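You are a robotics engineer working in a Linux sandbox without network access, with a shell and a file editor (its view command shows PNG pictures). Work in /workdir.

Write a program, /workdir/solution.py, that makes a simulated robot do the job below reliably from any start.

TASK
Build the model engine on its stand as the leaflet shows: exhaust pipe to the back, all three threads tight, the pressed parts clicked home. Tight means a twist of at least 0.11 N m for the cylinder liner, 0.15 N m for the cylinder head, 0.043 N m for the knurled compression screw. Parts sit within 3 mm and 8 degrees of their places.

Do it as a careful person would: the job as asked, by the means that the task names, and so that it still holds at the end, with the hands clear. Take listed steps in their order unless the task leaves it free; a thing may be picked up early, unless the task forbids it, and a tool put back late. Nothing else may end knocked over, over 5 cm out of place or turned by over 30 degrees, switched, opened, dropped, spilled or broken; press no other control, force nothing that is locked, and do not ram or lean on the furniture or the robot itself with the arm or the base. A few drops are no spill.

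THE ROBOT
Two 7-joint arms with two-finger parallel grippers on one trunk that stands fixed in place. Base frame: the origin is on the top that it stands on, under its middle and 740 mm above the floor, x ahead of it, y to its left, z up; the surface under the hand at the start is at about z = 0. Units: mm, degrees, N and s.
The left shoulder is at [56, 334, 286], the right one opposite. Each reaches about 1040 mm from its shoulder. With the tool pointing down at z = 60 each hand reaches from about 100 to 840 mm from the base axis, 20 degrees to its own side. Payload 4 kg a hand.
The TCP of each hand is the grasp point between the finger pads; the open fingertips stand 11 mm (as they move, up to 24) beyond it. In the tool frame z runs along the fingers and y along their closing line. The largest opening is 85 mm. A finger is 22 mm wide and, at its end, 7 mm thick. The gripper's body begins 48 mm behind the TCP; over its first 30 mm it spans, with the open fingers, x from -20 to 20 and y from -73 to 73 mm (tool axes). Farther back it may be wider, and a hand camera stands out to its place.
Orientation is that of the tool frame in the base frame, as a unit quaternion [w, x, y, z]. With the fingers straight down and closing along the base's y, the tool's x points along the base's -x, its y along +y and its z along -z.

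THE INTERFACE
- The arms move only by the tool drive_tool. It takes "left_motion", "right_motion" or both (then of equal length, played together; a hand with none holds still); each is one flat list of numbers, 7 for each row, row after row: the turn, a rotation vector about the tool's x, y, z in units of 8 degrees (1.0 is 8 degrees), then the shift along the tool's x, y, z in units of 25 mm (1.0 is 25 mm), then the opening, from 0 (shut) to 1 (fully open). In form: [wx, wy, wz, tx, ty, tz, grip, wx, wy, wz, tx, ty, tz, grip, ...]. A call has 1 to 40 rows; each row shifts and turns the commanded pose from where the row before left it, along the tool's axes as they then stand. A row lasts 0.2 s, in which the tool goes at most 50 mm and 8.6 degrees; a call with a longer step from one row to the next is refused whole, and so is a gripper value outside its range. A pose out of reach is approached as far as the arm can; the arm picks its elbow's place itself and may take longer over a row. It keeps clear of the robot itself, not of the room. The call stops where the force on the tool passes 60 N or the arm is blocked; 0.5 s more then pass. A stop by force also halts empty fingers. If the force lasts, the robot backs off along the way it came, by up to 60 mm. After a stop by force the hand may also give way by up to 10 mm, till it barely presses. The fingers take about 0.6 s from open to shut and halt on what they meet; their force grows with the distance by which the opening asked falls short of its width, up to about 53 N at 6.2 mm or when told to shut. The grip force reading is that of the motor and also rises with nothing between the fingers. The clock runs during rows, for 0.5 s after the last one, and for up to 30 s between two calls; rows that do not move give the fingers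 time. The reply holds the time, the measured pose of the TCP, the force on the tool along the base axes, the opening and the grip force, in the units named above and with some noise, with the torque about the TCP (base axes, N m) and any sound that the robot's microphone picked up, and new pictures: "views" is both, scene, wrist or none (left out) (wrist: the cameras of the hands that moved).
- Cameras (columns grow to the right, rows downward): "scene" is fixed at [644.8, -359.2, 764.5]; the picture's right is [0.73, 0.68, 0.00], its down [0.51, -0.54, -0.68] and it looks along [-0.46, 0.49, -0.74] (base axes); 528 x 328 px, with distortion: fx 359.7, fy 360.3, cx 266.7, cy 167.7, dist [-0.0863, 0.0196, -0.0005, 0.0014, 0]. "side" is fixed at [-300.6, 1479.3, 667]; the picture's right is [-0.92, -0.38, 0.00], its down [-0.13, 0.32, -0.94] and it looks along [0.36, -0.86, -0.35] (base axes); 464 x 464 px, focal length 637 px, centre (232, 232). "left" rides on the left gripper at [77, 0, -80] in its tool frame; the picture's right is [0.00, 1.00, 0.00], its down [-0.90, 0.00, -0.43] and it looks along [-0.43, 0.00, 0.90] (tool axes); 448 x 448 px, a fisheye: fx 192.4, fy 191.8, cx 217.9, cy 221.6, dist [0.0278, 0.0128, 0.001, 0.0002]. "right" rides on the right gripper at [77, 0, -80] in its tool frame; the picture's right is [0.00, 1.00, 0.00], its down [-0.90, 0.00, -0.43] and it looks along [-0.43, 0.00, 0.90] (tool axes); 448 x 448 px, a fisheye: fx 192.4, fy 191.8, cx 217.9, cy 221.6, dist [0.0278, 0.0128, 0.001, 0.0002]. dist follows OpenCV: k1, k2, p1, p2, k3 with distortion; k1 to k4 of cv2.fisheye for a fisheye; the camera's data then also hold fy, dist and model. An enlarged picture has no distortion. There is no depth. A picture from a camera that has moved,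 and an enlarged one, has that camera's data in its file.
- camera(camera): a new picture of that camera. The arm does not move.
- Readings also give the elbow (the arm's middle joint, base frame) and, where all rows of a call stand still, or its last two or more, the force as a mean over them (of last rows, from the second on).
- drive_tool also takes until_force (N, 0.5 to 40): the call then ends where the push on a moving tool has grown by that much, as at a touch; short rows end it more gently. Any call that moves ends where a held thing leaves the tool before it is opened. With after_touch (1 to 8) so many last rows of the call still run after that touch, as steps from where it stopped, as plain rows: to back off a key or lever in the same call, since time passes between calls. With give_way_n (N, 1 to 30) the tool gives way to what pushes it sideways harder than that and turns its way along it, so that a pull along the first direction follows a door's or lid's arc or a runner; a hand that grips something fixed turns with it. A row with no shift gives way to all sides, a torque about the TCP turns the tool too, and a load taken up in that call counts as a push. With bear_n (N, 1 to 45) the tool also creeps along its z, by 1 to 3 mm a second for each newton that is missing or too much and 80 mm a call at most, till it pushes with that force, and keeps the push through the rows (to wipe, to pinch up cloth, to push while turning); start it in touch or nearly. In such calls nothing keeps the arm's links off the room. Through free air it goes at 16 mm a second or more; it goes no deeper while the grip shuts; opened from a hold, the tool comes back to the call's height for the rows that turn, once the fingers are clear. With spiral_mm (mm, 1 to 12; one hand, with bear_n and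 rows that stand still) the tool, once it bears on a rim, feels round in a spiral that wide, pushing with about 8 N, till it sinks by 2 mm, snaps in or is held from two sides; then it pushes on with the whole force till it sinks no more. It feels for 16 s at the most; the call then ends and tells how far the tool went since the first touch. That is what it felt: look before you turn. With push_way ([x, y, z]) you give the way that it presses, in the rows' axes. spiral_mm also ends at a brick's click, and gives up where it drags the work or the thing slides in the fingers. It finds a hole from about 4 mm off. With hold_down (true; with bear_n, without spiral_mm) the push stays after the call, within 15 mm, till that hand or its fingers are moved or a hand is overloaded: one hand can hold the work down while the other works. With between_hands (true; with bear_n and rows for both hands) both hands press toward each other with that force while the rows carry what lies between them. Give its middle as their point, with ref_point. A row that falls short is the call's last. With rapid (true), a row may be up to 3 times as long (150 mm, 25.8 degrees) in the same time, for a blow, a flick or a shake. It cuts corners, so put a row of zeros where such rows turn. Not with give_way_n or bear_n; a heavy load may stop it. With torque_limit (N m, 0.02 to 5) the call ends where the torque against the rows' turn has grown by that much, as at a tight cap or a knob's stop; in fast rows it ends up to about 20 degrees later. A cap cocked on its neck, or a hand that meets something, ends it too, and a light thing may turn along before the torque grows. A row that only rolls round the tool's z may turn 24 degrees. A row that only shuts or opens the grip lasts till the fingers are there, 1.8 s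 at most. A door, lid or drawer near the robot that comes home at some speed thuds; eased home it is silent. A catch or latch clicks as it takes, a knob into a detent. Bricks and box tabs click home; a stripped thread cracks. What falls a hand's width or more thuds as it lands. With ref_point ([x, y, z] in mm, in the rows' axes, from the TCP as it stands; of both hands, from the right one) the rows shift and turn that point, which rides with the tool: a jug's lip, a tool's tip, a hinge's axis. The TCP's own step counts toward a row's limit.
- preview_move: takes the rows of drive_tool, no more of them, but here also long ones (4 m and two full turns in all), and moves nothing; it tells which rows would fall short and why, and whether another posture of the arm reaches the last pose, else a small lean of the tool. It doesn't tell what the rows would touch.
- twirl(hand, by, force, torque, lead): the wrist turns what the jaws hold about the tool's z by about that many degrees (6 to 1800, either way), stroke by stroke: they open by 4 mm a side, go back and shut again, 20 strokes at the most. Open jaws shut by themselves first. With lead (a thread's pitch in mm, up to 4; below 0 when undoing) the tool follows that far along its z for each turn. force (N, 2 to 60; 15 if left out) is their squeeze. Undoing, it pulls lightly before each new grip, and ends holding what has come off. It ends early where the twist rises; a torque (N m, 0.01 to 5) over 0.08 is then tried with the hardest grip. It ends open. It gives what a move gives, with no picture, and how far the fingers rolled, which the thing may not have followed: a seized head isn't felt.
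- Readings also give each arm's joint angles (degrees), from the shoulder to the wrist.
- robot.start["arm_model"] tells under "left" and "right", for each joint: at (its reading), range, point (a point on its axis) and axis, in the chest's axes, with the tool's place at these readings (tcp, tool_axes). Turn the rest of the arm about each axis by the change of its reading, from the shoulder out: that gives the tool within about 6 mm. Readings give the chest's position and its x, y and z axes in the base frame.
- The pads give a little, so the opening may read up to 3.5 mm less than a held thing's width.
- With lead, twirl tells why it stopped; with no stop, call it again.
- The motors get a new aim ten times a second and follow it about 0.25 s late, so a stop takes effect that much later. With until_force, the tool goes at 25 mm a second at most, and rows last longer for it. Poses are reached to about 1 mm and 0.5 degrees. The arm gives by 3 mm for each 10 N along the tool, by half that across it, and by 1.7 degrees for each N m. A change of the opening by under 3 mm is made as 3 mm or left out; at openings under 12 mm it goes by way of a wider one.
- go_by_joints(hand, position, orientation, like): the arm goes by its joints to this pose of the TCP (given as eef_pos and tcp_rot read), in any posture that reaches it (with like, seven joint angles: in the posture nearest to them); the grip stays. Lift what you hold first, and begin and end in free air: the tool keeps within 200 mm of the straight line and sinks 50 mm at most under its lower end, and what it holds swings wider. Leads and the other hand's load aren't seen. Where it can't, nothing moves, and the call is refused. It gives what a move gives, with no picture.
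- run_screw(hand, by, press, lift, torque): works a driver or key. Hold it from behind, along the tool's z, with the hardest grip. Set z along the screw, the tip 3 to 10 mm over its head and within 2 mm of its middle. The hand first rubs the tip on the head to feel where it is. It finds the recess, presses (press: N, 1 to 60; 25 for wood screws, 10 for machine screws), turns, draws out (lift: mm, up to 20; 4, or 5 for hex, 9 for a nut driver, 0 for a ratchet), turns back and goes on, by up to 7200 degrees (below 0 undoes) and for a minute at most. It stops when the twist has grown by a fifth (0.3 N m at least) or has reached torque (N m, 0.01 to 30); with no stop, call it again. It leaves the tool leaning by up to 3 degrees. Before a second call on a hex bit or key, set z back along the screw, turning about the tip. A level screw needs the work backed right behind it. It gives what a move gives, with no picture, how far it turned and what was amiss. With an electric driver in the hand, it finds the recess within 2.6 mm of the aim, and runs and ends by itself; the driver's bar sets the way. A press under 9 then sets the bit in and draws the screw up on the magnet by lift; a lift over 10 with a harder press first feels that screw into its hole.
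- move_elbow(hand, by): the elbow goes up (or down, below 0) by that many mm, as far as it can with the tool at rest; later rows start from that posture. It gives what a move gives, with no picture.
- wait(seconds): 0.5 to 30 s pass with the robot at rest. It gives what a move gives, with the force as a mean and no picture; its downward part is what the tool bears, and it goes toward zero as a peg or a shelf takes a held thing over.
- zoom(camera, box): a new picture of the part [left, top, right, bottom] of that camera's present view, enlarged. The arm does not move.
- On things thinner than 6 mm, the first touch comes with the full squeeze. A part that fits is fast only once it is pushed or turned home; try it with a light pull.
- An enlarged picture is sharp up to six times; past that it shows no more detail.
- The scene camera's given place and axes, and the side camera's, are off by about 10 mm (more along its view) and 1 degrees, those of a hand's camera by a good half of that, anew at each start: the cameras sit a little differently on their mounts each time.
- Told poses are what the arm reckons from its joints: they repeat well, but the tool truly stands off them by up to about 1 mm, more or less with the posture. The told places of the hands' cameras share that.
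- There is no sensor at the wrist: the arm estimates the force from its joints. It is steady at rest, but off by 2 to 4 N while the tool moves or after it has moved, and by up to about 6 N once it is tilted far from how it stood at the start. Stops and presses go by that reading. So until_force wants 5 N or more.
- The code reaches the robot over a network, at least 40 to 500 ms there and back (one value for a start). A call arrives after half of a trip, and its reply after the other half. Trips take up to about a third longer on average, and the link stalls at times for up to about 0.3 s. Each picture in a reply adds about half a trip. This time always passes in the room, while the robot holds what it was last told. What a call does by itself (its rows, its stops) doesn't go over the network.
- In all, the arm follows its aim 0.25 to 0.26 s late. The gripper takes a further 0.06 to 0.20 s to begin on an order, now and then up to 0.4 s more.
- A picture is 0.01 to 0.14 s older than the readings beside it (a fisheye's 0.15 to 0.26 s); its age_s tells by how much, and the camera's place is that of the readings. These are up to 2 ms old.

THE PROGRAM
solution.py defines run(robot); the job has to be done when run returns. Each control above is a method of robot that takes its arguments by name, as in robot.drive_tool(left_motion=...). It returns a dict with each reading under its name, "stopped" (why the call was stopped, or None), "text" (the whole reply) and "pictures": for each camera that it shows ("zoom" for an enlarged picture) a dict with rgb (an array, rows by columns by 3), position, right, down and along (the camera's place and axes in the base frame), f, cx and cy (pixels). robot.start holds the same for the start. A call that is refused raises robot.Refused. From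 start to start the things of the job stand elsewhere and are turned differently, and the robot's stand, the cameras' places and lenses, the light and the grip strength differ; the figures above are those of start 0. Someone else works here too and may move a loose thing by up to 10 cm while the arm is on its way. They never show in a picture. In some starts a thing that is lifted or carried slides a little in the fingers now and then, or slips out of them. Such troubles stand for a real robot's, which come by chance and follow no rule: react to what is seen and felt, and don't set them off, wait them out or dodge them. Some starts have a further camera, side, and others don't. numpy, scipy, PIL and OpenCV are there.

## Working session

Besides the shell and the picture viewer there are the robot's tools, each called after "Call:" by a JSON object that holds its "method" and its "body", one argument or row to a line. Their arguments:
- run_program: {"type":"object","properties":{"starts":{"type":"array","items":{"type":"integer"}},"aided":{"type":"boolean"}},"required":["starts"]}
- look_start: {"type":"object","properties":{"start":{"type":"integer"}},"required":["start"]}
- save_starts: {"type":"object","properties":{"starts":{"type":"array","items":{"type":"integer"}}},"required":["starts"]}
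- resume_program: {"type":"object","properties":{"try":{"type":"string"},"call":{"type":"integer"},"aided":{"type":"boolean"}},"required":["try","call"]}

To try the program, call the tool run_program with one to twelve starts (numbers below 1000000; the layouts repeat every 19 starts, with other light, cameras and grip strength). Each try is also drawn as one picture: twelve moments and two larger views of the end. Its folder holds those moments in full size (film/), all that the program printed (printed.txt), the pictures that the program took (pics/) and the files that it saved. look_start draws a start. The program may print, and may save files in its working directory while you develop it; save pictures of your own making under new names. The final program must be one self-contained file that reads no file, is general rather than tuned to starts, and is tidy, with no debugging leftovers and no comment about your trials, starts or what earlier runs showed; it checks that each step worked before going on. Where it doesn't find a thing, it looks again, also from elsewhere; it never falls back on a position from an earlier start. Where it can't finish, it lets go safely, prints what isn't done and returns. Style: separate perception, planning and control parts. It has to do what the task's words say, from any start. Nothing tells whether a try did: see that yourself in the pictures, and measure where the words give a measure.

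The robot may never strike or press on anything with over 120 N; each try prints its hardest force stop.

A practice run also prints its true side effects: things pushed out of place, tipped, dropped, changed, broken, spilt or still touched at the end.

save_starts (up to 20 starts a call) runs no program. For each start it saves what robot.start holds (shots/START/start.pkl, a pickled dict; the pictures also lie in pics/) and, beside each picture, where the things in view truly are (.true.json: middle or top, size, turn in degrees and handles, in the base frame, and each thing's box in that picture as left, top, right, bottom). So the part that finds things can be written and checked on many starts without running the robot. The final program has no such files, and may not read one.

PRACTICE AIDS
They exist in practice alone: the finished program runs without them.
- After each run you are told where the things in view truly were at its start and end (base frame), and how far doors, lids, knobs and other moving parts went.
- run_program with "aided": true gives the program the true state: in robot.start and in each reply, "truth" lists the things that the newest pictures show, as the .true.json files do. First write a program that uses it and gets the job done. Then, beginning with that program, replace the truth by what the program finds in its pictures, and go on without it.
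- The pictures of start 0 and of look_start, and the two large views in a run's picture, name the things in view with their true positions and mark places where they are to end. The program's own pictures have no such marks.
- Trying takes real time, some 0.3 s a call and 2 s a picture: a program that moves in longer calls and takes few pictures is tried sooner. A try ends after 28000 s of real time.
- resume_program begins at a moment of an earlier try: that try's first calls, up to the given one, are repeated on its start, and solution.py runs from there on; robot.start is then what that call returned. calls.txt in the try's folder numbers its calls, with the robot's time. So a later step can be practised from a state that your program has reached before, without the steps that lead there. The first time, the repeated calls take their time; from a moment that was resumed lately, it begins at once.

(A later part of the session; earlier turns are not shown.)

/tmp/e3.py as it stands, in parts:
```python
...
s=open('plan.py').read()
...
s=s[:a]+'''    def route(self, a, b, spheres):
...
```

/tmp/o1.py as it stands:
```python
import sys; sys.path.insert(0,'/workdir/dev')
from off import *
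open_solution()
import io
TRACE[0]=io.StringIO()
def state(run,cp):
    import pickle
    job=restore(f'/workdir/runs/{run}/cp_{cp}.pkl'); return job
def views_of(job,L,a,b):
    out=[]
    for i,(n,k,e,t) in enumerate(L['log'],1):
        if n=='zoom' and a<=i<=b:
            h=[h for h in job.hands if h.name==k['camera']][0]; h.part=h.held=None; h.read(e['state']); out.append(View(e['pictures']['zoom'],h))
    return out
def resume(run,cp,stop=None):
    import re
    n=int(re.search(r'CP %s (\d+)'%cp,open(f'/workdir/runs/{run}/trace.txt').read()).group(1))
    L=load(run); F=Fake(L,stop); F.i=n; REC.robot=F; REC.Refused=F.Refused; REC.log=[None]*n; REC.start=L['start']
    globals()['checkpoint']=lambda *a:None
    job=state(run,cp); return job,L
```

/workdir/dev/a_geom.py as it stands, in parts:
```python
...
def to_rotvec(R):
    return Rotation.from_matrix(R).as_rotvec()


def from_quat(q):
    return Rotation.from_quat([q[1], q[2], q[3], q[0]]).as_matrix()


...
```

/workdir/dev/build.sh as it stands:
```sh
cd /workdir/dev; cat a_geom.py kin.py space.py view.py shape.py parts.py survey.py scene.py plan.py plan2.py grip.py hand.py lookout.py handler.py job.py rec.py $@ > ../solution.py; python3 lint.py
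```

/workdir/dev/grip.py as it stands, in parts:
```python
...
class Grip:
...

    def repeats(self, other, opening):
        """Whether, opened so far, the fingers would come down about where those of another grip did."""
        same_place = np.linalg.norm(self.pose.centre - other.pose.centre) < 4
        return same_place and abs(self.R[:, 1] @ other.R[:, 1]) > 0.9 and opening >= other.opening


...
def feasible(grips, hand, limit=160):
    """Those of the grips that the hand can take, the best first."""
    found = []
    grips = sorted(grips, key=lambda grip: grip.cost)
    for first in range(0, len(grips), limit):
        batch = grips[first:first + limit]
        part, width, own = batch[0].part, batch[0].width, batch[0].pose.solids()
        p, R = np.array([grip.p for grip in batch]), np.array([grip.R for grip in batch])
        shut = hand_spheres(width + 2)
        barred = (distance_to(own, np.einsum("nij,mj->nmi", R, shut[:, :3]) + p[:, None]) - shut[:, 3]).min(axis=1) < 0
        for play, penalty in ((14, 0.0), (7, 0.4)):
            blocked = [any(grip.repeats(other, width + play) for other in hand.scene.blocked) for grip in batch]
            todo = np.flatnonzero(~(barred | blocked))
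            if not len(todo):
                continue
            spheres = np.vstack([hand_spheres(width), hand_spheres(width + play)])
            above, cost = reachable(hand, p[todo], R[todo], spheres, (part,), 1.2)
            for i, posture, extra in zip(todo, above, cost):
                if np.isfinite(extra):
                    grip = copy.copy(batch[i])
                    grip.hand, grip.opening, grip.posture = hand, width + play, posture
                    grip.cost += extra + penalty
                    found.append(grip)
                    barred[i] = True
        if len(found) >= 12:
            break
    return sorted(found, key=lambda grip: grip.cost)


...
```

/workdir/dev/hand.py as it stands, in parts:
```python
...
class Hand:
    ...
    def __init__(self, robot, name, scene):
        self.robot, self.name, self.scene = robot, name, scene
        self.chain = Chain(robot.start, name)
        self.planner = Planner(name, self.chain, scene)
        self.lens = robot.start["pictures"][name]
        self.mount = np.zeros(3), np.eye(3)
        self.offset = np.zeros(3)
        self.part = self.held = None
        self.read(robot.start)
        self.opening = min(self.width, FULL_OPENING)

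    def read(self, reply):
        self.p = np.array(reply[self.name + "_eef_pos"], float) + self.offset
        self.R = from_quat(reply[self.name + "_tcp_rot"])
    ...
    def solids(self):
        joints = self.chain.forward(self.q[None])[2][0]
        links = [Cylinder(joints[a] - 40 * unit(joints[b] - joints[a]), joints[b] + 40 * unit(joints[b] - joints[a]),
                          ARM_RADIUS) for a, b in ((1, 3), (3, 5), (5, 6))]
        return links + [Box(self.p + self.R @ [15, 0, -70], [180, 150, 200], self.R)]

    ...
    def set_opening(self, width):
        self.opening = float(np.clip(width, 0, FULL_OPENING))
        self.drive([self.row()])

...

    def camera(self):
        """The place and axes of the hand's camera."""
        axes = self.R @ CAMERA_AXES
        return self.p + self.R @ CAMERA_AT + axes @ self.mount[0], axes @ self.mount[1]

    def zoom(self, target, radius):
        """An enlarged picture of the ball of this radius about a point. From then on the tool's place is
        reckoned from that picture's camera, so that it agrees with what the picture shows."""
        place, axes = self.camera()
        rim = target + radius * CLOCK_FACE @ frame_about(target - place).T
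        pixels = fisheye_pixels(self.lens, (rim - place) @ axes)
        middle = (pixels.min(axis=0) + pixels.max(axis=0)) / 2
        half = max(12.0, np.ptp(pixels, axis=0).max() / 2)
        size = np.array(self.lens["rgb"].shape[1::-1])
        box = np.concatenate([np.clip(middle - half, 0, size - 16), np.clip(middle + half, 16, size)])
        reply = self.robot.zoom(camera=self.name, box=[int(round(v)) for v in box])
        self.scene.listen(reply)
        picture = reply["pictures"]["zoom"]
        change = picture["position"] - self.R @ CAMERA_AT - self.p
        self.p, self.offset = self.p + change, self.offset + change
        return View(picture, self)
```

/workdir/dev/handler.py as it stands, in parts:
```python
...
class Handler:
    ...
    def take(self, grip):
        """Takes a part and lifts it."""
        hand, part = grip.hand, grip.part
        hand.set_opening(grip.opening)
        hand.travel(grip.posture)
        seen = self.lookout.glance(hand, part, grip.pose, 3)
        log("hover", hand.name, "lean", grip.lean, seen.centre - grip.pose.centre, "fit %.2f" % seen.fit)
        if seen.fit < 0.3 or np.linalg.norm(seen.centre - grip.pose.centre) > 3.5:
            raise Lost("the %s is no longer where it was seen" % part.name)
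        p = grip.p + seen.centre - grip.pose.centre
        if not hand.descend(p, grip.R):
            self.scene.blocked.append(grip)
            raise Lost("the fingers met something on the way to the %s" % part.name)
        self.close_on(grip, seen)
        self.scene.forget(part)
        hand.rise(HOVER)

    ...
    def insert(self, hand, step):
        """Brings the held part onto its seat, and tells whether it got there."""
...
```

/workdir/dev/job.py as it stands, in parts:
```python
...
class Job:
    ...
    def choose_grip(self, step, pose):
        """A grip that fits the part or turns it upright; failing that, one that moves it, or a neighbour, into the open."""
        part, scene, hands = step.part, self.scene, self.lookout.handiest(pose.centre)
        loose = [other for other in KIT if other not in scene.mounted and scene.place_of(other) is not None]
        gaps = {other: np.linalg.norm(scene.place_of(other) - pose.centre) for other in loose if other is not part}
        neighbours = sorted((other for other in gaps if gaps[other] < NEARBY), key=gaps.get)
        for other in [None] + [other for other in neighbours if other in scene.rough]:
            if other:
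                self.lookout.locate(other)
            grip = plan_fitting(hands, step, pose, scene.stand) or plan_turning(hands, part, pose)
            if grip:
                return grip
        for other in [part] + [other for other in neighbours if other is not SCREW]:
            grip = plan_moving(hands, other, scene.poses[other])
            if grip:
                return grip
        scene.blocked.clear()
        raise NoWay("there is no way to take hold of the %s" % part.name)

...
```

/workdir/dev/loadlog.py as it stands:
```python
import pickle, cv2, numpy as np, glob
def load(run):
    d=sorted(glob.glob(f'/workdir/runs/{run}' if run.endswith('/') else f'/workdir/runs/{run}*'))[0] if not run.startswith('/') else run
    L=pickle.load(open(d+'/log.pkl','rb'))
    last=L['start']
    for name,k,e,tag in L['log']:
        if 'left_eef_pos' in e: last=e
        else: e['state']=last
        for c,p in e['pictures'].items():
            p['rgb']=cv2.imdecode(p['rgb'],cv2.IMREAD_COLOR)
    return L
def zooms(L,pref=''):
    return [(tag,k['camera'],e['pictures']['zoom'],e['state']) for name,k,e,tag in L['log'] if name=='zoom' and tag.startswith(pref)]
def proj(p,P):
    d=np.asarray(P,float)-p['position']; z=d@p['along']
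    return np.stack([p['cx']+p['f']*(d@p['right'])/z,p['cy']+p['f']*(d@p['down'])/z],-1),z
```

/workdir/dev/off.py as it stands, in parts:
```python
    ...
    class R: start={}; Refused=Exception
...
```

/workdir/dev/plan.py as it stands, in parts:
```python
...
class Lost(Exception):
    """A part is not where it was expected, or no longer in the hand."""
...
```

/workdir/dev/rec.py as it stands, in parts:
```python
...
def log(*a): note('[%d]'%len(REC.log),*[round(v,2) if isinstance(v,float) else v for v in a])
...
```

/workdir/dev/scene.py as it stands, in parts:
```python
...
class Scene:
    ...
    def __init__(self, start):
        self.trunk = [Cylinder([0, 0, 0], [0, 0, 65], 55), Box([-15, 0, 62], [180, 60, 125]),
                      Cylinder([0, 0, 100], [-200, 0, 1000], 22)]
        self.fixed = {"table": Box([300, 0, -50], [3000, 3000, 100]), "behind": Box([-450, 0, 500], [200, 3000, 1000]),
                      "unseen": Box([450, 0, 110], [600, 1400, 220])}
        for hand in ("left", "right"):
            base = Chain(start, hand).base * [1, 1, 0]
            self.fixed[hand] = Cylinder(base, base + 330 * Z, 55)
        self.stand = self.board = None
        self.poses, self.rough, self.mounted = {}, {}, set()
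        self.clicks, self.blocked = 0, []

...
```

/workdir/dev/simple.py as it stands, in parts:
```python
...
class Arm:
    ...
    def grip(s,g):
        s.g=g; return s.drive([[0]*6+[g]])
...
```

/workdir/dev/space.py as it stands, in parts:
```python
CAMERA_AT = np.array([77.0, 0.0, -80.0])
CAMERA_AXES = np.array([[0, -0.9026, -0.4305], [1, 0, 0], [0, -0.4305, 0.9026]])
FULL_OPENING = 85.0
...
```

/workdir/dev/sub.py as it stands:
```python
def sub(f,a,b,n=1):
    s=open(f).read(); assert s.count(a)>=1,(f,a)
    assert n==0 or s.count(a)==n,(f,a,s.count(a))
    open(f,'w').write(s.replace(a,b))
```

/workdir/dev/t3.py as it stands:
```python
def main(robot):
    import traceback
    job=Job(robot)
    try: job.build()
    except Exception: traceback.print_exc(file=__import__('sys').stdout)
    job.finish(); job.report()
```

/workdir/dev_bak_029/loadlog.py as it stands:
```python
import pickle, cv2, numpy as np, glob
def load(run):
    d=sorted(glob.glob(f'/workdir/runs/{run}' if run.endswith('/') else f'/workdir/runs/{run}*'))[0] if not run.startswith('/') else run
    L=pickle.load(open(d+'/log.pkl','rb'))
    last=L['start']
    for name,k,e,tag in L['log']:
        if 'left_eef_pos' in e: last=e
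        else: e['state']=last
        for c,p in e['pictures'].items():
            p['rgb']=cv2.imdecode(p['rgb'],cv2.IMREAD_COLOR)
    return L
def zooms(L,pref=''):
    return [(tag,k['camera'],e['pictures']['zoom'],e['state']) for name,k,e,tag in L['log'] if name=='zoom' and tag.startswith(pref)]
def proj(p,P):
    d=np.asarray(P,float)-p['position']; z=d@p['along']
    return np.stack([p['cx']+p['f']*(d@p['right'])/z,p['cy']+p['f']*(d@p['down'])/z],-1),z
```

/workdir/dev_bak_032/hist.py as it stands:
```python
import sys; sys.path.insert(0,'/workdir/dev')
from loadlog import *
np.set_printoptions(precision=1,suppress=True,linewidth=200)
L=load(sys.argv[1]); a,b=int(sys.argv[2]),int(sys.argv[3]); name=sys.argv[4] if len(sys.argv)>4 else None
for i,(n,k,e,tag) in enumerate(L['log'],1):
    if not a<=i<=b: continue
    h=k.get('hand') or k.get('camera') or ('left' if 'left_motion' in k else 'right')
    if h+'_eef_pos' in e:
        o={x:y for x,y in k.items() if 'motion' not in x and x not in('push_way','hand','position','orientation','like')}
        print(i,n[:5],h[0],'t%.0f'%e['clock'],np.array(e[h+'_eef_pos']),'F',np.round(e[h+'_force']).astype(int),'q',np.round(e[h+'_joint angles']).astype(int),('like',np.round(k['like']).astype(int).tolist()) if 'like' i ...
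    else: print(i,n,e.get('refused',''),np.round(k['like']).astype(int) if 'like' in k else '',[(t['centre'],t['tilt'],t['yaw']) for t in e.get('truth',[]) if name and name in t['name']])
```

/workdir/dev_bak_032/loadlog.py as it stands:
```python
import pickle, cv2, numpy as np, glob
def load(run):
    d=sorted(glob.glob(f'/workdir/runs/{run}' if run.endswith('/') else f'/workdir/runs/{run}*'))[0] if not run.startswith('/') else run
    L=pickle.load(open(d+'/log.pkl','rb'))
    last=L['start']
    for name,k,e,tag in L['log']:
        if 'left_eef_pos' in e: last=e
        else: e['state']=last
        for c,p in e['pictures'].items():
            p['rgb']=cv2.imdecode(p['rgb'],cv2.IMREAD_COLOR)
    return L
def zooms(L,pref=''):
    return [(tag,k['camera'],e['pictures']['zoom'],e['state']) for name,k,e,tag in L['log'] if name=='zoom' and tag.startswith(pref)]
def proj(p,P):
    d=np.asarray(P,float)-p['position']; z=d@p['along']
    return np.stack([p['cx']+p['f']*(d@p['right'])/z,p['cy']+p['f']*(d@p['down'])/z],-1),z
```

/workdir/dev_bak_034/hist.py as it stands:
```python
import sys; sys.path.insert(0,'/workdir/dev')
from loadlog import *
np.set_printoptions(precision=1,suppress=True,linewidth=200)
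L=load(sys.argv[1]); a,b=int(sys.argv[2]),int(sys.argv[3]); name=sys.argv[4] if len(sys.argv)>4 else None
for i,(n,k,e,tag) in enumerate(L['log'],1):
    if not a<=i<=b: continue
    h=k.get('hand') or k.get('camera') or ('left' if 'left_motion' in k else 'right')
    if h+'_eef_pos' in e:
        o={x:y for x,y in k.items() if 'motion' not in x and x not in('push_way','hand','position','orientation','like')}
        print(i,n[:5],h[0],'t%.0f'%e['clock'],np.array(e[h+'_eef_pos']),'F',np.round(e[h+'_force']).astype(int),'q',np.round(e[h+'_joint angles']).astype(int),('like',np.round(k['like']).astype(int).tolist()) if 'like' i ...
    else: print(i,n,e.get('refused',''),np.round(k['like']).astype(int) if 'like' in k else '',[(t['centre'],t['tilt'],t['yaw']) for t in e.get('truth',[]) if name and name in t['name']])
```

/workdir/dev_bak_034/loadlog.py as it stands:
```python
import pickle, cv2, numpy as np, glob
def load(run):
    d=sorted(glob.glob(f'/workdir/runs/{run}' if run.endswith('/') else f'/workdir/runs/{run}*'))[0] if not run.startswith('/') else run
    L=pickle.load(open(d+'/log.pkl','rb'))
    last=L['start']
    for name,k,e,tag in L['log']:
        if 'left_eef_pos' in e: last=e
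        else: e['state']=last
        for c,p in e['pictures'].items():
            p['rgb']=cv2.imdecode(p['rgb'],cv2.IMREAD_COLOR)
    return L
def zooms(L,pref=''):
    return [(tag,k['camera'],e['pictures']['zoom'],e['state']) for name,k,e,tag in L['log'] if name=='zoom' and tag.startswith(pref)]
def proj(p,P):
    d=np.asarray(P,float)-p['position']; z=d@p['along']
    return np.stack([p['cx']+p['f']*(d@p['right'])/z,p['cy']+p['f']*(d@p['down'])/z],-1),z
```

```bash
cd /workdir/dev; python3 hist.py 036_start204 222 250 piston | cut -c1-220; python3 - <<'EOF'
from loadlog import *
L=load('036_start204')
for i in (230,231,232):
    n,k,e,t=L['log'][i-1]; print(i,k, '\n', e['text'][:1500]); 
EOF
```

```text
222 zoom   [([370.0, 280.0, 23.0], 0, -90.0)]
223 drive l t620 [355.7 287.8 139.1] F [ 1  0 -2] q [   6   12    3  130   -9   35 -116]  w 35.3 1  
224 go_by l t622 [371.  279.4 128.2] F [ 1 -1 -1] q [  9  17   0 126   0  37 -90]  w 35.3   
225 zoom   [([370.0, 280.0, 23.0], 0, -90.0)]
226 drive l t626 [371.6 282.1  55.7] F [2 0 1] q [  9  28   0 130   0  22 -89]  w 35.3 15 {'until_force': 11} 
227 drive l t627 [371.2 283.3  55.6] F [0 0 0] q [  9  28   0 130   0  22 -88]  w 35.3 1  
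228 drive l t627 [370.9 282.1  54.6] F [2 0 0] q [  9  28   0 130   0  22 -89]  w 35.3 1  
229 drive l t628 [371.2 283.4  54.5] F [ 2  1 -1] q [  9  28   0 130   0  22 -88]  w 35.3 1  
230 drive l t629 [371.2 283.3  54.5] F [ 2  1 -1] q [  9  28   0 130   0  22 -88]  w 35.3 1  
231 drive l t630 [371.1 282.8  54.6] F [1 0 0] q [  9  28   0 130  -1  22 -89]  w 14.4 1  
232 drive l t631 [370.5 282.7  54.5] F [0 0 0] q [  9  28   0 130  -1  21 -89]  w 35.3 1  
233 drive l t633 [370.2 282.6 134.2] F [-2 -1 -1] q [ 10  16   1 125  -1  38 -89]  w 35.3 7  
234 go_by l t634 [386.7 295.6 139.2] F [ 0  1 -1] q [  2  17   2 123  -9  40 -84]  w 35.3   
235 zoom   [([370.0, 280.0, 23.0], 0, -90.0)]
236 go_by l t639 [308.4 189.3 120.2] F [1 0 0] q [  36   21    3  123    5   45 -157]  w 35.3   
237 zoom   [([370.0, 280.0, 23.0], 0, -90.0)]
238 go_by l t643 [418.6 162.9 119.7] F [ 1 -1  1] q [  33   27    0  112   15   42 -104]  w 35.3   
239 zoom   [([370.0, 280.0, 23.0], 0, -90.0)]
240 drive l t649 [418.6 162.9 119.8] F [ 1 -1  1] q [  33   27    0  112   15   42 -104]  w 35.3 1  
241 go_by l t651 [370.7 279.9 128.3] F [-1  1  0] q [  9  17   1 126  -1  37 -88]  w 35.3   
242 zoom   [([370.0, 280.0, 23.0], 0, -90.0)]
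243 drive l t655 [371.5 282.5  55.8] F [1 1 0] q [  9  28   1 130  -2  22 -86]  w 35.3 15 {'until_force': 11} 
244 drive l t655 [371.5 282.7  54.8] F [ 0 -1  0] q [  9  28   1 130  -2  22 -86]  w 35.3 1  
245 drive l t656 [370.4 283.9  54.7] F [ 1  1 -1] q [ 10  28   2 130  -1  22 -87]  w 35.3 1  
246 drive l t657 [371.6 282.7  54.7] F [ 0  0 -1] q [  9  28   1 130  -2  22 -86]  w 35.3 1  
247 drive l t658 [371.5 282.8  54.7] F [ 0  0 -1] q [  9  28   1 130  -2  22 -86]  w 35.3 1  
248 drive l t659 [371.3 282.7  55.9] F [ 1  0 -1] q [  9  28   1 130  -2  21 -86]  w 14.4 1  
249 drive l t660 [371.3 282.7  55.9] F [ 0  0 -1] q [  9  28   1 130  -2  21 -86]  w 35.3 1  
250 drive l t662 [371.  283.2 135.1] F [ 1  1 -1] q [ 10  16   2 126  -1  38 -87]  w 35.3 7  
230 {'left_motion': [-4.290433256709566e-06, -7.4287995762155335e-06, -0.0014310741331233342, -0.017768943144497378, -0.0058651563621247415, -0.00346929198178492, 0.4117647058823529]} 
 clock: 628.9
left_eef_pos: [371.2, 283.3, 54.5]
left_tcp_rot: [0.0, 0.762, 0.648, 0.0]
left_force: [2.0, 1.0, -0.6]
left_wrist_torque: [-0.29, 0.28, 0.02]
left_width: 35.3
left_grasp_force: 0.2
left_joint angles: [8.6, 28.2, 0.4, 130.2, -0.5, 21.5, -88.5]
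left_elbow: [257.8, 305.0, 657.0]
right_eef_pos: [278.5, -328.8, 723.5]
right_tcp_rot: [-0.299, 0.646, -0.631, 0.307]
right_force: [2.3, -1.6, 0.7]
right_wrist_torque: [0.33, 0.09, -0.15]
right_width: 50.8
right_grasp_force: 0.0
right_joint angles: [-1.6, -27.8, 0.0, 61.7, -1.1, 95.4, -87.7]
right_elbow: [-137.1, -330.0, 657.9]
left joints allow a turn about the tool's z of: [340.0, -160.0]
chest position: [-0.1, 0.0, 285.8]
chest axes: [[1.0, 0.0, 0.0], [0.0, 1.0, 0.0], [0.0, 0.0, 1.0]]
231 {'left_motion': [0.0, 0.0, 0.0, 0.0, 0.0, 0.0, 0.16470588235294117]} 
 clock: 630.0
left_eef_pos: [371.1, 282.8, 54.6]
left_tcp_rot: [0.0, 0.76, 0.65, 0.0]
left_force: [0.8, -0.3, -0.4]
left_mean force: [1.11, 0.27, -0.54]
left_wrist_torque: [-0.02, 0.24, 0.08]
left_width: 14.4
left_grasp_force: 0.0
left_joint angles: [8.8, 28.2, 0.5, 130.2, -0.7, 21.5, -88.8]
left_elbow: [257.1, 305.0, 656.9]
right_eef_pos: [278.5, -328.8, 723.4]
right_tcp_rot: [-0.299, 0.646, -0.631, 0.307]
right_force: [2.3, -1.6, 0.7]
right_mean force: [2.26, -1.59, 0.73]
right_wrist_torque: [0.34, 0.09, -0.15]
right_width: 50.8
right_grasp_force: 0.0
right_joint angles: [-1.6, -27.8, 0.0, 61.7, -1.1, 95.4, -87.7]
right_elbow: [-137.1, -330.0, 657.9]
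left joints allow a turn about the tool's z of: [340.0, -160.0]
chest position: [-0.1, 0.0, 285.8]
chest axes: [[1.0, 0.0, 0.0], [0.0, 1.0, 0.0], [0.0, 0.0, 1.0]]
232 {'left_motion': [0.0, 0.0, 0.0, 0.0, 0.0, 0.0, 0.4117647058823529]} 
 clock: 631.2
left_eef_pos: [370.5, 282.7, 54.5]
left_tcp_rot: [0.0, 0.76, 0.65, 0.0]
left_force: [-0.4, 0.0, 0.5]
left_mean force: [0.04, 0.0, 0.29]
left_wrist_torque: [-0.11, 0.06, 0.12]
left_width: 35.3
left_grasp_force: 0.0
left_joint angles: [8.8, 28.2, 0.5, 130.4, -0.7, 21.4, -88.8]
left_elbow: [257.1, 305.0, 656.9]
right_eef_pos: [278.5, -328.9, 723.4]
right_tcp_rot: [-0.299, 0.646, -0.631, 0.307]
right_force: [2.2, -1.5, 0.7]
right_mean force: [2.28, -1.58, 0.73]
right_wrist_torque: [0.34, 0.08, -0.15]
right_width: 50.8
right_grasp_force: 0.1
right_joint angles: [-1.6, -27.8, 0.0, 61.7, -1.1, 95.4, -87.7]
right_elbow: [-137.1, -330.0, 657.9]
left joints allow a turn about the tool's z of: [340.0, -160.0]
chest position: [-0.1, 0.0, 285.8]
chest axes: [[1.0, 0.0, 0.0], [0.0, 1.0, 0.0], [0.0, 0.0, 1.0]]
```

```bash
cat > /tmp/of1.py <<'EOF'
exec(open('/tmp/o1.py').read())
for run in sys.argv[1:]:
    L=load(run); out={'left':[],'right':[]}
    for i,(n,k,e,t) in enumerate(L['log'],1):
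        if n=='zoom':
            h=k['camera']; s=e['state']; R=from_quat(s[h+'_tcp_rot']); d=np.array(e['pictures']['zoom']['position'])-R@CAMERA_AT-s[h+'_eef_pos']
            out[h].append([i,*d,*(d@R)])
    for h in out:
        a=np.array(out[h]); print(run,h,len(a),'mean',a[:,1:].mean(0),'sd',a[:,1:].std(0))
    if run.endswith('204'): print(np.array(out['left'])[20:75:2])
EOF
cd /tmp; python3 of1.py 036_start204 036_start203 036_start205 036_start201; grep -E "calib|gripped|hover|touch|bear" /workdir/runs/036_start204/trace.txt | head -24 | cut -c1-170
```

```text
036_start204 left 108 mean [-0.09 -0.75 -6.33 -3.    0.05  6.37] sd [1.82 2.34 0.66 0.27 0.31 0.21]
036_start204 right 41 mean [-0.16  0.6   0.55 -0.1   0.15 -0.51] sd [0.19 0.22 0.19 0.54 0.41 0.24]
[[132.     5.45   0.01  -5.07  -3.4    0.04   6.63]
 [136.    -2.18  -4.49  -5.16  -2.94   0.35   6.53]
 [185.     0.31   0.01  -7.11  -2.86   0.27   6.51]
 [190.    -1.83  -2.36  -6.54  -3.     0.15   6.53]
 [200.    -2.47   0.11  -6.71  -2.44   0.35   6.72]
 [212.    -4.46  -0.12  -5.07  -2.47   0.13   6.28]
 [216.     2.87   4.22  -4.88  -3.12  -0.38   6.33]
 [220.    -0.7    1.47  -6.89  -2.81  -0.15   6.5 ]
 [225.    -0.48  -2.96  -6.6   -3.     0.01   6.6 ]
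 [237.     0.94  -1.72  -6.65  -3.12  -0.03   6.19]
 [242.    -0.29  -3.08  -6.78  -3.07   0.27   6.79]
 [254.     1.02  -1.76  -7.09  -3.26   0.05   6.62]
 [259.    -0.14  -3.22  -6.42  -3.2    0.36   6.42]
 [271.     4.49   2.38  -4.99  -3.07  -0.21   6.42]
 [276.    -1.01  -0.9   -6.77  -2.48   0.24   6.44]
 [280.    -0.69   1.59  -7.13  -2.92  -0.21   6.72]
 [284.     0.22   1.87  -6.63  -2.99  -0.2    6.21]
 [300.     3.47   1.59  -6.36  -3.22  -0.36   6.67]
 [304.    -3.53  -0.28  -5.82  -3.01   0.29   6.11]
 [317.     0.1   -3.72  -6.34  -3.15   0.1    6.64]
 [321.    -0.76  -2.    -6.65  -3.25   0.32   6.17]
 [334.     0.4   -3.62  -5.91  -3.07   0.39   6.22]
 [338.    -0.57  -1.81  -6.81  -2.99   0.39   6.39]
 [351.    -1.87  -4.28  -4.95  -2.69   0.51   6.24]
 [355.    -2.09   4.07  -4.81  -2.64  -0.25   6.08]
 [360.    -1.21  -0.92  -6.73  -2.64   0.21   6.37]
 [364.    -1.51   0.45  -6.6   -2.64   0.37   6.24]
 [368.    -0.88   1.69  -6.56  -2.99  -0.09   6.14]]
036_start203 left 68 mean [ 0.17 -0.22 -0.33  0.04  0.04  0.34] sd [0.29 0.3  0.25 0.27 0.4  0.26]
036_start203 right 133 mean [ 0.14  0.43  0.47  0.05 -0.03 -0.45] sd [0.22 0.25 0.26 0.4  0.39 0.29]
036_start205 left 122 mean [-0.07  0.36 -0.43 -0.17 -0.    0.42] sd [0.25 0.27 0.23 0.35 0.34 0.24]
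036_start205 right 58 mean [-0.39 -0.68  0.69 -0.22 -0.06 -0.69] sd [0.25 0.24 0.28 0.53 0.61 0.3 ]
036_start201 left 93 mean [ 0.32 -0.   -0.32 -0.07 -0.13  0.32] sd [0.2  0.24 0.2  0.26 0.32 0.21]
036_start201 right 77 mean [-0.28  0.34  0.43 -0.11 -0.03 -0.4 ] sd [0.2  0.19 0.22 0.39 0.34 0.24]
[38] calibrated right 6 [274.56   5.46  15.  ] 0.01 0.6 [-2.83  0.03 -1.41]
[53] calibrated left 6 [275.24   4.44  15.  ] 0.21 0.64 [  1.05  -5.03 -21.57]
[69] hover right lean 60 [-0.61 -0.2   0.01] fit 0.67
[75] gripped [ 0.04 -0.08 -0.01] [-0.03 -0.31 -0.06] [148.82 190.61  16.89] true [150.0, 190.0, 16.0] t98 y171.0
[99] hover left lean 0.0 [ 0.21 -0.16  0.03] fit 0.62
[106] gripped [-0.13  0.33 -0.07] [-0.16  0.51  0.  ] [375.35 187.14  41.12] true [375.0, 187.0, 41.0] t1 y-150.0
[115] touch [-0.56  0.5   3.15]
[116] bear [-0.56  0.5   3.15] rest 3.0
[149] hover right lean 0.0 [ 0.15 -0.05  0.03] fit 0.71
[153] gripped [-0.12  0.16 -0.07] [ 0.05 -0.28  0.  ] [255.22 280.07  21.07] true [266.0, 287.0, 21.0] t0 y-55.0
[163] touch [0.13 0.58 0.31]
[164] bear [0.13 0.68 0.01] rest 0.0
[190] hover left lean 0.0 [-0.29 -0.61  0.07] fit 0.90
[197] gripped [-0.45  0.07 -0.17] [ 0.05 -0.02 -0.  ] [425.52  94.59  26.15] true [425.0, 95.0, 26.0] t0 y-80.0
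[207] touch [-0.1  -0.11 -0.04]
[208] bear [-0.1  -0.11 -0.04] rest 0.0
[225] hover left lean 0.0 [-0.25  0.    0.02] fit 0.82
[242] hover left lean 0.0 [ 0.44 -0.13  0.02] fit 0.83
[259] hover left lean 0.0 [0.14 0.73 0.02] fit 0.84
[307] hover left lean 0.0 [0.08 0.53 0.02] fit 0.84
[324] hover left lean 0.0 [ 0.34 -0.22  0.03] fit 0.82
[341] hover left lean 0.0 [-0.02 -0.95  0.02] fit 0.80
[389] hover left lean 0.0 [-0.27  0.35  0.03] fit 0.85
[406] hover left lean 0.0 [0.09 0.38 0.03] fit 0.84
```

```bash
cat > /tmp/of2.py <<'EOF'
exec(open('/tmp/o1.py').read())
import glob,os
seen={}
for f in sorted(glob.glob('/workdir/shots/*/start.pkl')): seen[f.split('/')[-2]]=pickle.load(open(f,'rb'))
for f in sorted(glob.glob('/workdir/runs/0[23]*/log.pkl')):
    n=f.split('start')[1].split('/')[0]
    if n not in seen:
        s=pickle.load(open(f,'rb'))['start']
        if s['clock']==0: seen[n]=s
rows=[]
for n,s in seen.items():
    for h in ('left','right'):
        c=s['pictures'][h]; R=from_quat(s[h+'_tcp_rot']); d=(np.array(c['position'])-s[h+'_eef_pos'])@R-CAMERA_AT
        A=R.T@np.column_stack([c['right'],c['down'],c['along']]); a=np.degrees(to_rotvec(CAMERA_AXES.T@A))
        rows.append([*d,*a])
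        if np.linalg.norm(d)>1.2 or np.linalg.norm(a)>0.4: print(n,h,d,a)
rows=np.array(rows); ok=np.linalg.norm(rows[:,:3],axis=1)<1.2
print(len(rows),ok.sum(),rows[ok].mean(0),rows[ok].std(0),np.abs(rows[ok]).max(0))
EOF
cd /tmp; python3 of2.py; grep -h calibrated /workdir/runs/0[23]*/trace.txt | python3 -c "
import sys,re,numpy as np
a=np.array([[float(v) for v in re.findall(r'\[([^\]]*)\]',l)[-1].split()] for l in sys.stdin]); print(len(a),a.std(0)); print(np.sort(np.unique(a[:,2].round(0))))"
```

```text
1 left [1.4 0.1 0.9] [ 0.05 -0.03  0.04]
16 right [-0.96  0.81 -0.95] [ 0.12  0.01 -0.02]
36 right [-0.9  -0.79 -0.7 ] [ 0.08  0.06 -0.01]
147 left [ 1.84 -0.31  1.34] [ 0.06  0.13 -0.04]
1005 left [-0.4 -0.1  1.7] [-0.08  0.03 -0.05]
204 left [-3.15 -0.1   6.35] [ 0.04 -0.07 -0.01]
205 right [ 0.4 -0.7 -0.9] [ 0.01 -0.02 -0.  ]
166 159 [-0.04  0.   -0.08  0.02  0.   -0.  ] [0.37 0.38 0.47 0.06 0.06 0.06] [1.06 0.89 0.86 0.16 0.16 0.21]
124 [3.17272667 3.25225399 5.99043728]
[-22. -16. -15. -14. -12. -11. -10.  -9.  -8.  -7.  -6.  -5.  -4.  -3.
  -2.  -1.   0.   1.   2.   3.   4.   5.   6.   7.   9.  12.]
```

```bash
cd /workdir/dev; cat > /tmp/e2.py <<'EOF'
import sys,re; sys.path.insert(0,'/workdir/dev')
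from sub import sub
h='hand.py'
sub(h,'''        self.opening = min(self.width, FULL_OPENING)

    def read(''','''        self.opening = min(self.width, FULL_OPENING)
        self.camera_seats = [(self.lens["position"] - self.p) @ self.R]

    def read(''')
sub(h,'''    def camera(self):
        """The place and axes of the hand's camera."""
        axes = self.R @ CAMERA_AXES
        return self.p + self.R @ CAMERA_AT + axes @ self.mount[0], axes @ self.mount[1]
''','''    def told_camera(self):
        """Where the hand's camera is, by its seat on the tool as the pictures so far have told that."""
        return self.p + self.R @ np.median(self.camera_seats, axis=0)

    def camera(self):
        """The true place and axes of the hand's camera."""
        axes = self.R @ CAMERA_AXES
        return self.told_camera() + axes @ self.mount[0], axes @ self.mount[1]
''')
sub(h,'''        change = picture["position"] - self.R @ CAMERA_AT - self.p
''','''        self.camera_seats.append((picture["position"] - self.p + self.offset) @ self.R)
        change = picture["position"] - self.told_camera()
''')
g='grip.py'
sub(g,'''    def repeats(self, other, opening):
        """Whether, opened so far, the fingers would come down about where those of another grip did."""
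        same_place = np.linalg.norm(self.pose.centre - other.pose.centre) < 4
        return same_place and abs(self.R[:, 1] @ other.R[:, 1]) > 0.9 and opening >= other.opening
''','''    def repeats(self, other, opening):
        """Whether, opened so far, the fingers would come down about where those of another grip on the part did."""
        return abs(self.R[:, 1] @ other.R[:, 1]) > 0.9 and opening >= other.opening
''')
sub(g,'''    """Those of the grips that the hand can take, the best first."""''','''    """Those of the grips that the hand can take, the best first. A grip that has failed at this place is left out,
    and counts against the hand that tried it."""''')
sub(g,'''        part, width, own = batch[0].part, batch[0].width, batch[0].pose.solids()
''','''        part, width, own = batch[0].part, batch[0].width, batch[0].pose.solids()
        failed = [grip for grip in hand.scene.failed_grips if np.linalg.norm(grip.pose.centre - batch[0].pose.centre) < 4]
''')
sub(g,'for other in hand.scene.blocked) for grip in batch]','for other in failed) for grip in batch]')
sub(g,'grip.cost += extra + penalty\n','grip.cost += extra + penalty + 2 * sum(other.hand is hand for other in failed)\n')
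sub('scene.py','self.clicks, self.blocked = 0, []','self.clicks, self.failed_grips = 0, []')
sub('job.py','scene.blocked.clear()','scene.failed_grips.clear()')
sub('handler.py','self.scene.blocked.append(grip)','self.scene.failed_grips.append(grip)')
sub('handler.py','''            hand.set_opening(grip.opening)
            raise Lost("the fingers did not close on the %s" % part.name)
        hand.held,''','''            self.scene.failed_grips.append(grip)
            hand.set_opening(grip.opening)
            raise Lost("the fingers did not close on the %s" % part.name)
        hand.held,''')
EOF
python3 /tmp/e2.py; sh build.sh t3.py; python3 - <<'EOF'
import pickle
s=pickle.load(open('/workdir/runs/036_start204/log.pkl','rb'))['start']; print(type(s['pictures']['left']['position']))
EOF
grep -hE "LOST|explore|REFUSED|stopped|spiral|last push" ../runs/036_*/trace.txt | grep -v "torque grew" | cut -c1-170 | sed 's/\[[0-9]*\]//' | awk '{print $1,$2,$3,$4,$5,$6}' | sed 's/\[.*//' | sort | uniq -c | sort -rn | head -30
```

```text
unknown attrs ['Pickler', 'Unpickler', '__module__', 'drive_tool', 'format_exc', 'go_by_joints', 'print_exc', 'stdout']
unused ['restore', 'run', 'time'] ['persistent_id', 'persistent_load']
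<class 'numpy.ndarray'>
     14 LOST Lost('the fingers did not close
     11 spiral 
      3 LOST Lost('the cylinder liner slipped out
      2 LOST Lost('the venturi slipped out of
      2 LOST Lost('the exhaust ring slipped out
      2 LOST Lost('the contra piston slipped out
      2 > 233 drive_tool the left tool
      1 explore left 
      1 REFUSED 77 go_by_joints it found no
      1 REFUSED 518 go_by_joints it found no
      1 > 80 drive_tool stopped in row
      1 > 563 drive_tool the right tool
      1 > 556 drive_tool the left tool
      1 > 546 go_by_joints stopped (right hand):
      1 > 536 drive_tool the left tool
      1 > 515 drive_tool the right tool
      1 > 495 go_by_joints heard: thud |
      1 > 404 drive_tool the right tool
      1 > 269 drive_tool the left tool
      1 > 263 drive_tool stopped in row
      1 > 249 drive_tool the left tool
      1 > 248 drive_tool stopped in row
      1 > 230 drive_tool the right tool
      1 > 226 drive_tool the left tool
      1 > 212 drive_tool stopped in row
      1 > 204 drive_tool stopped in row
      1 > 120 drive_tool stopped in row
      1 > 103 go_by_joints stopped (left hand):
```

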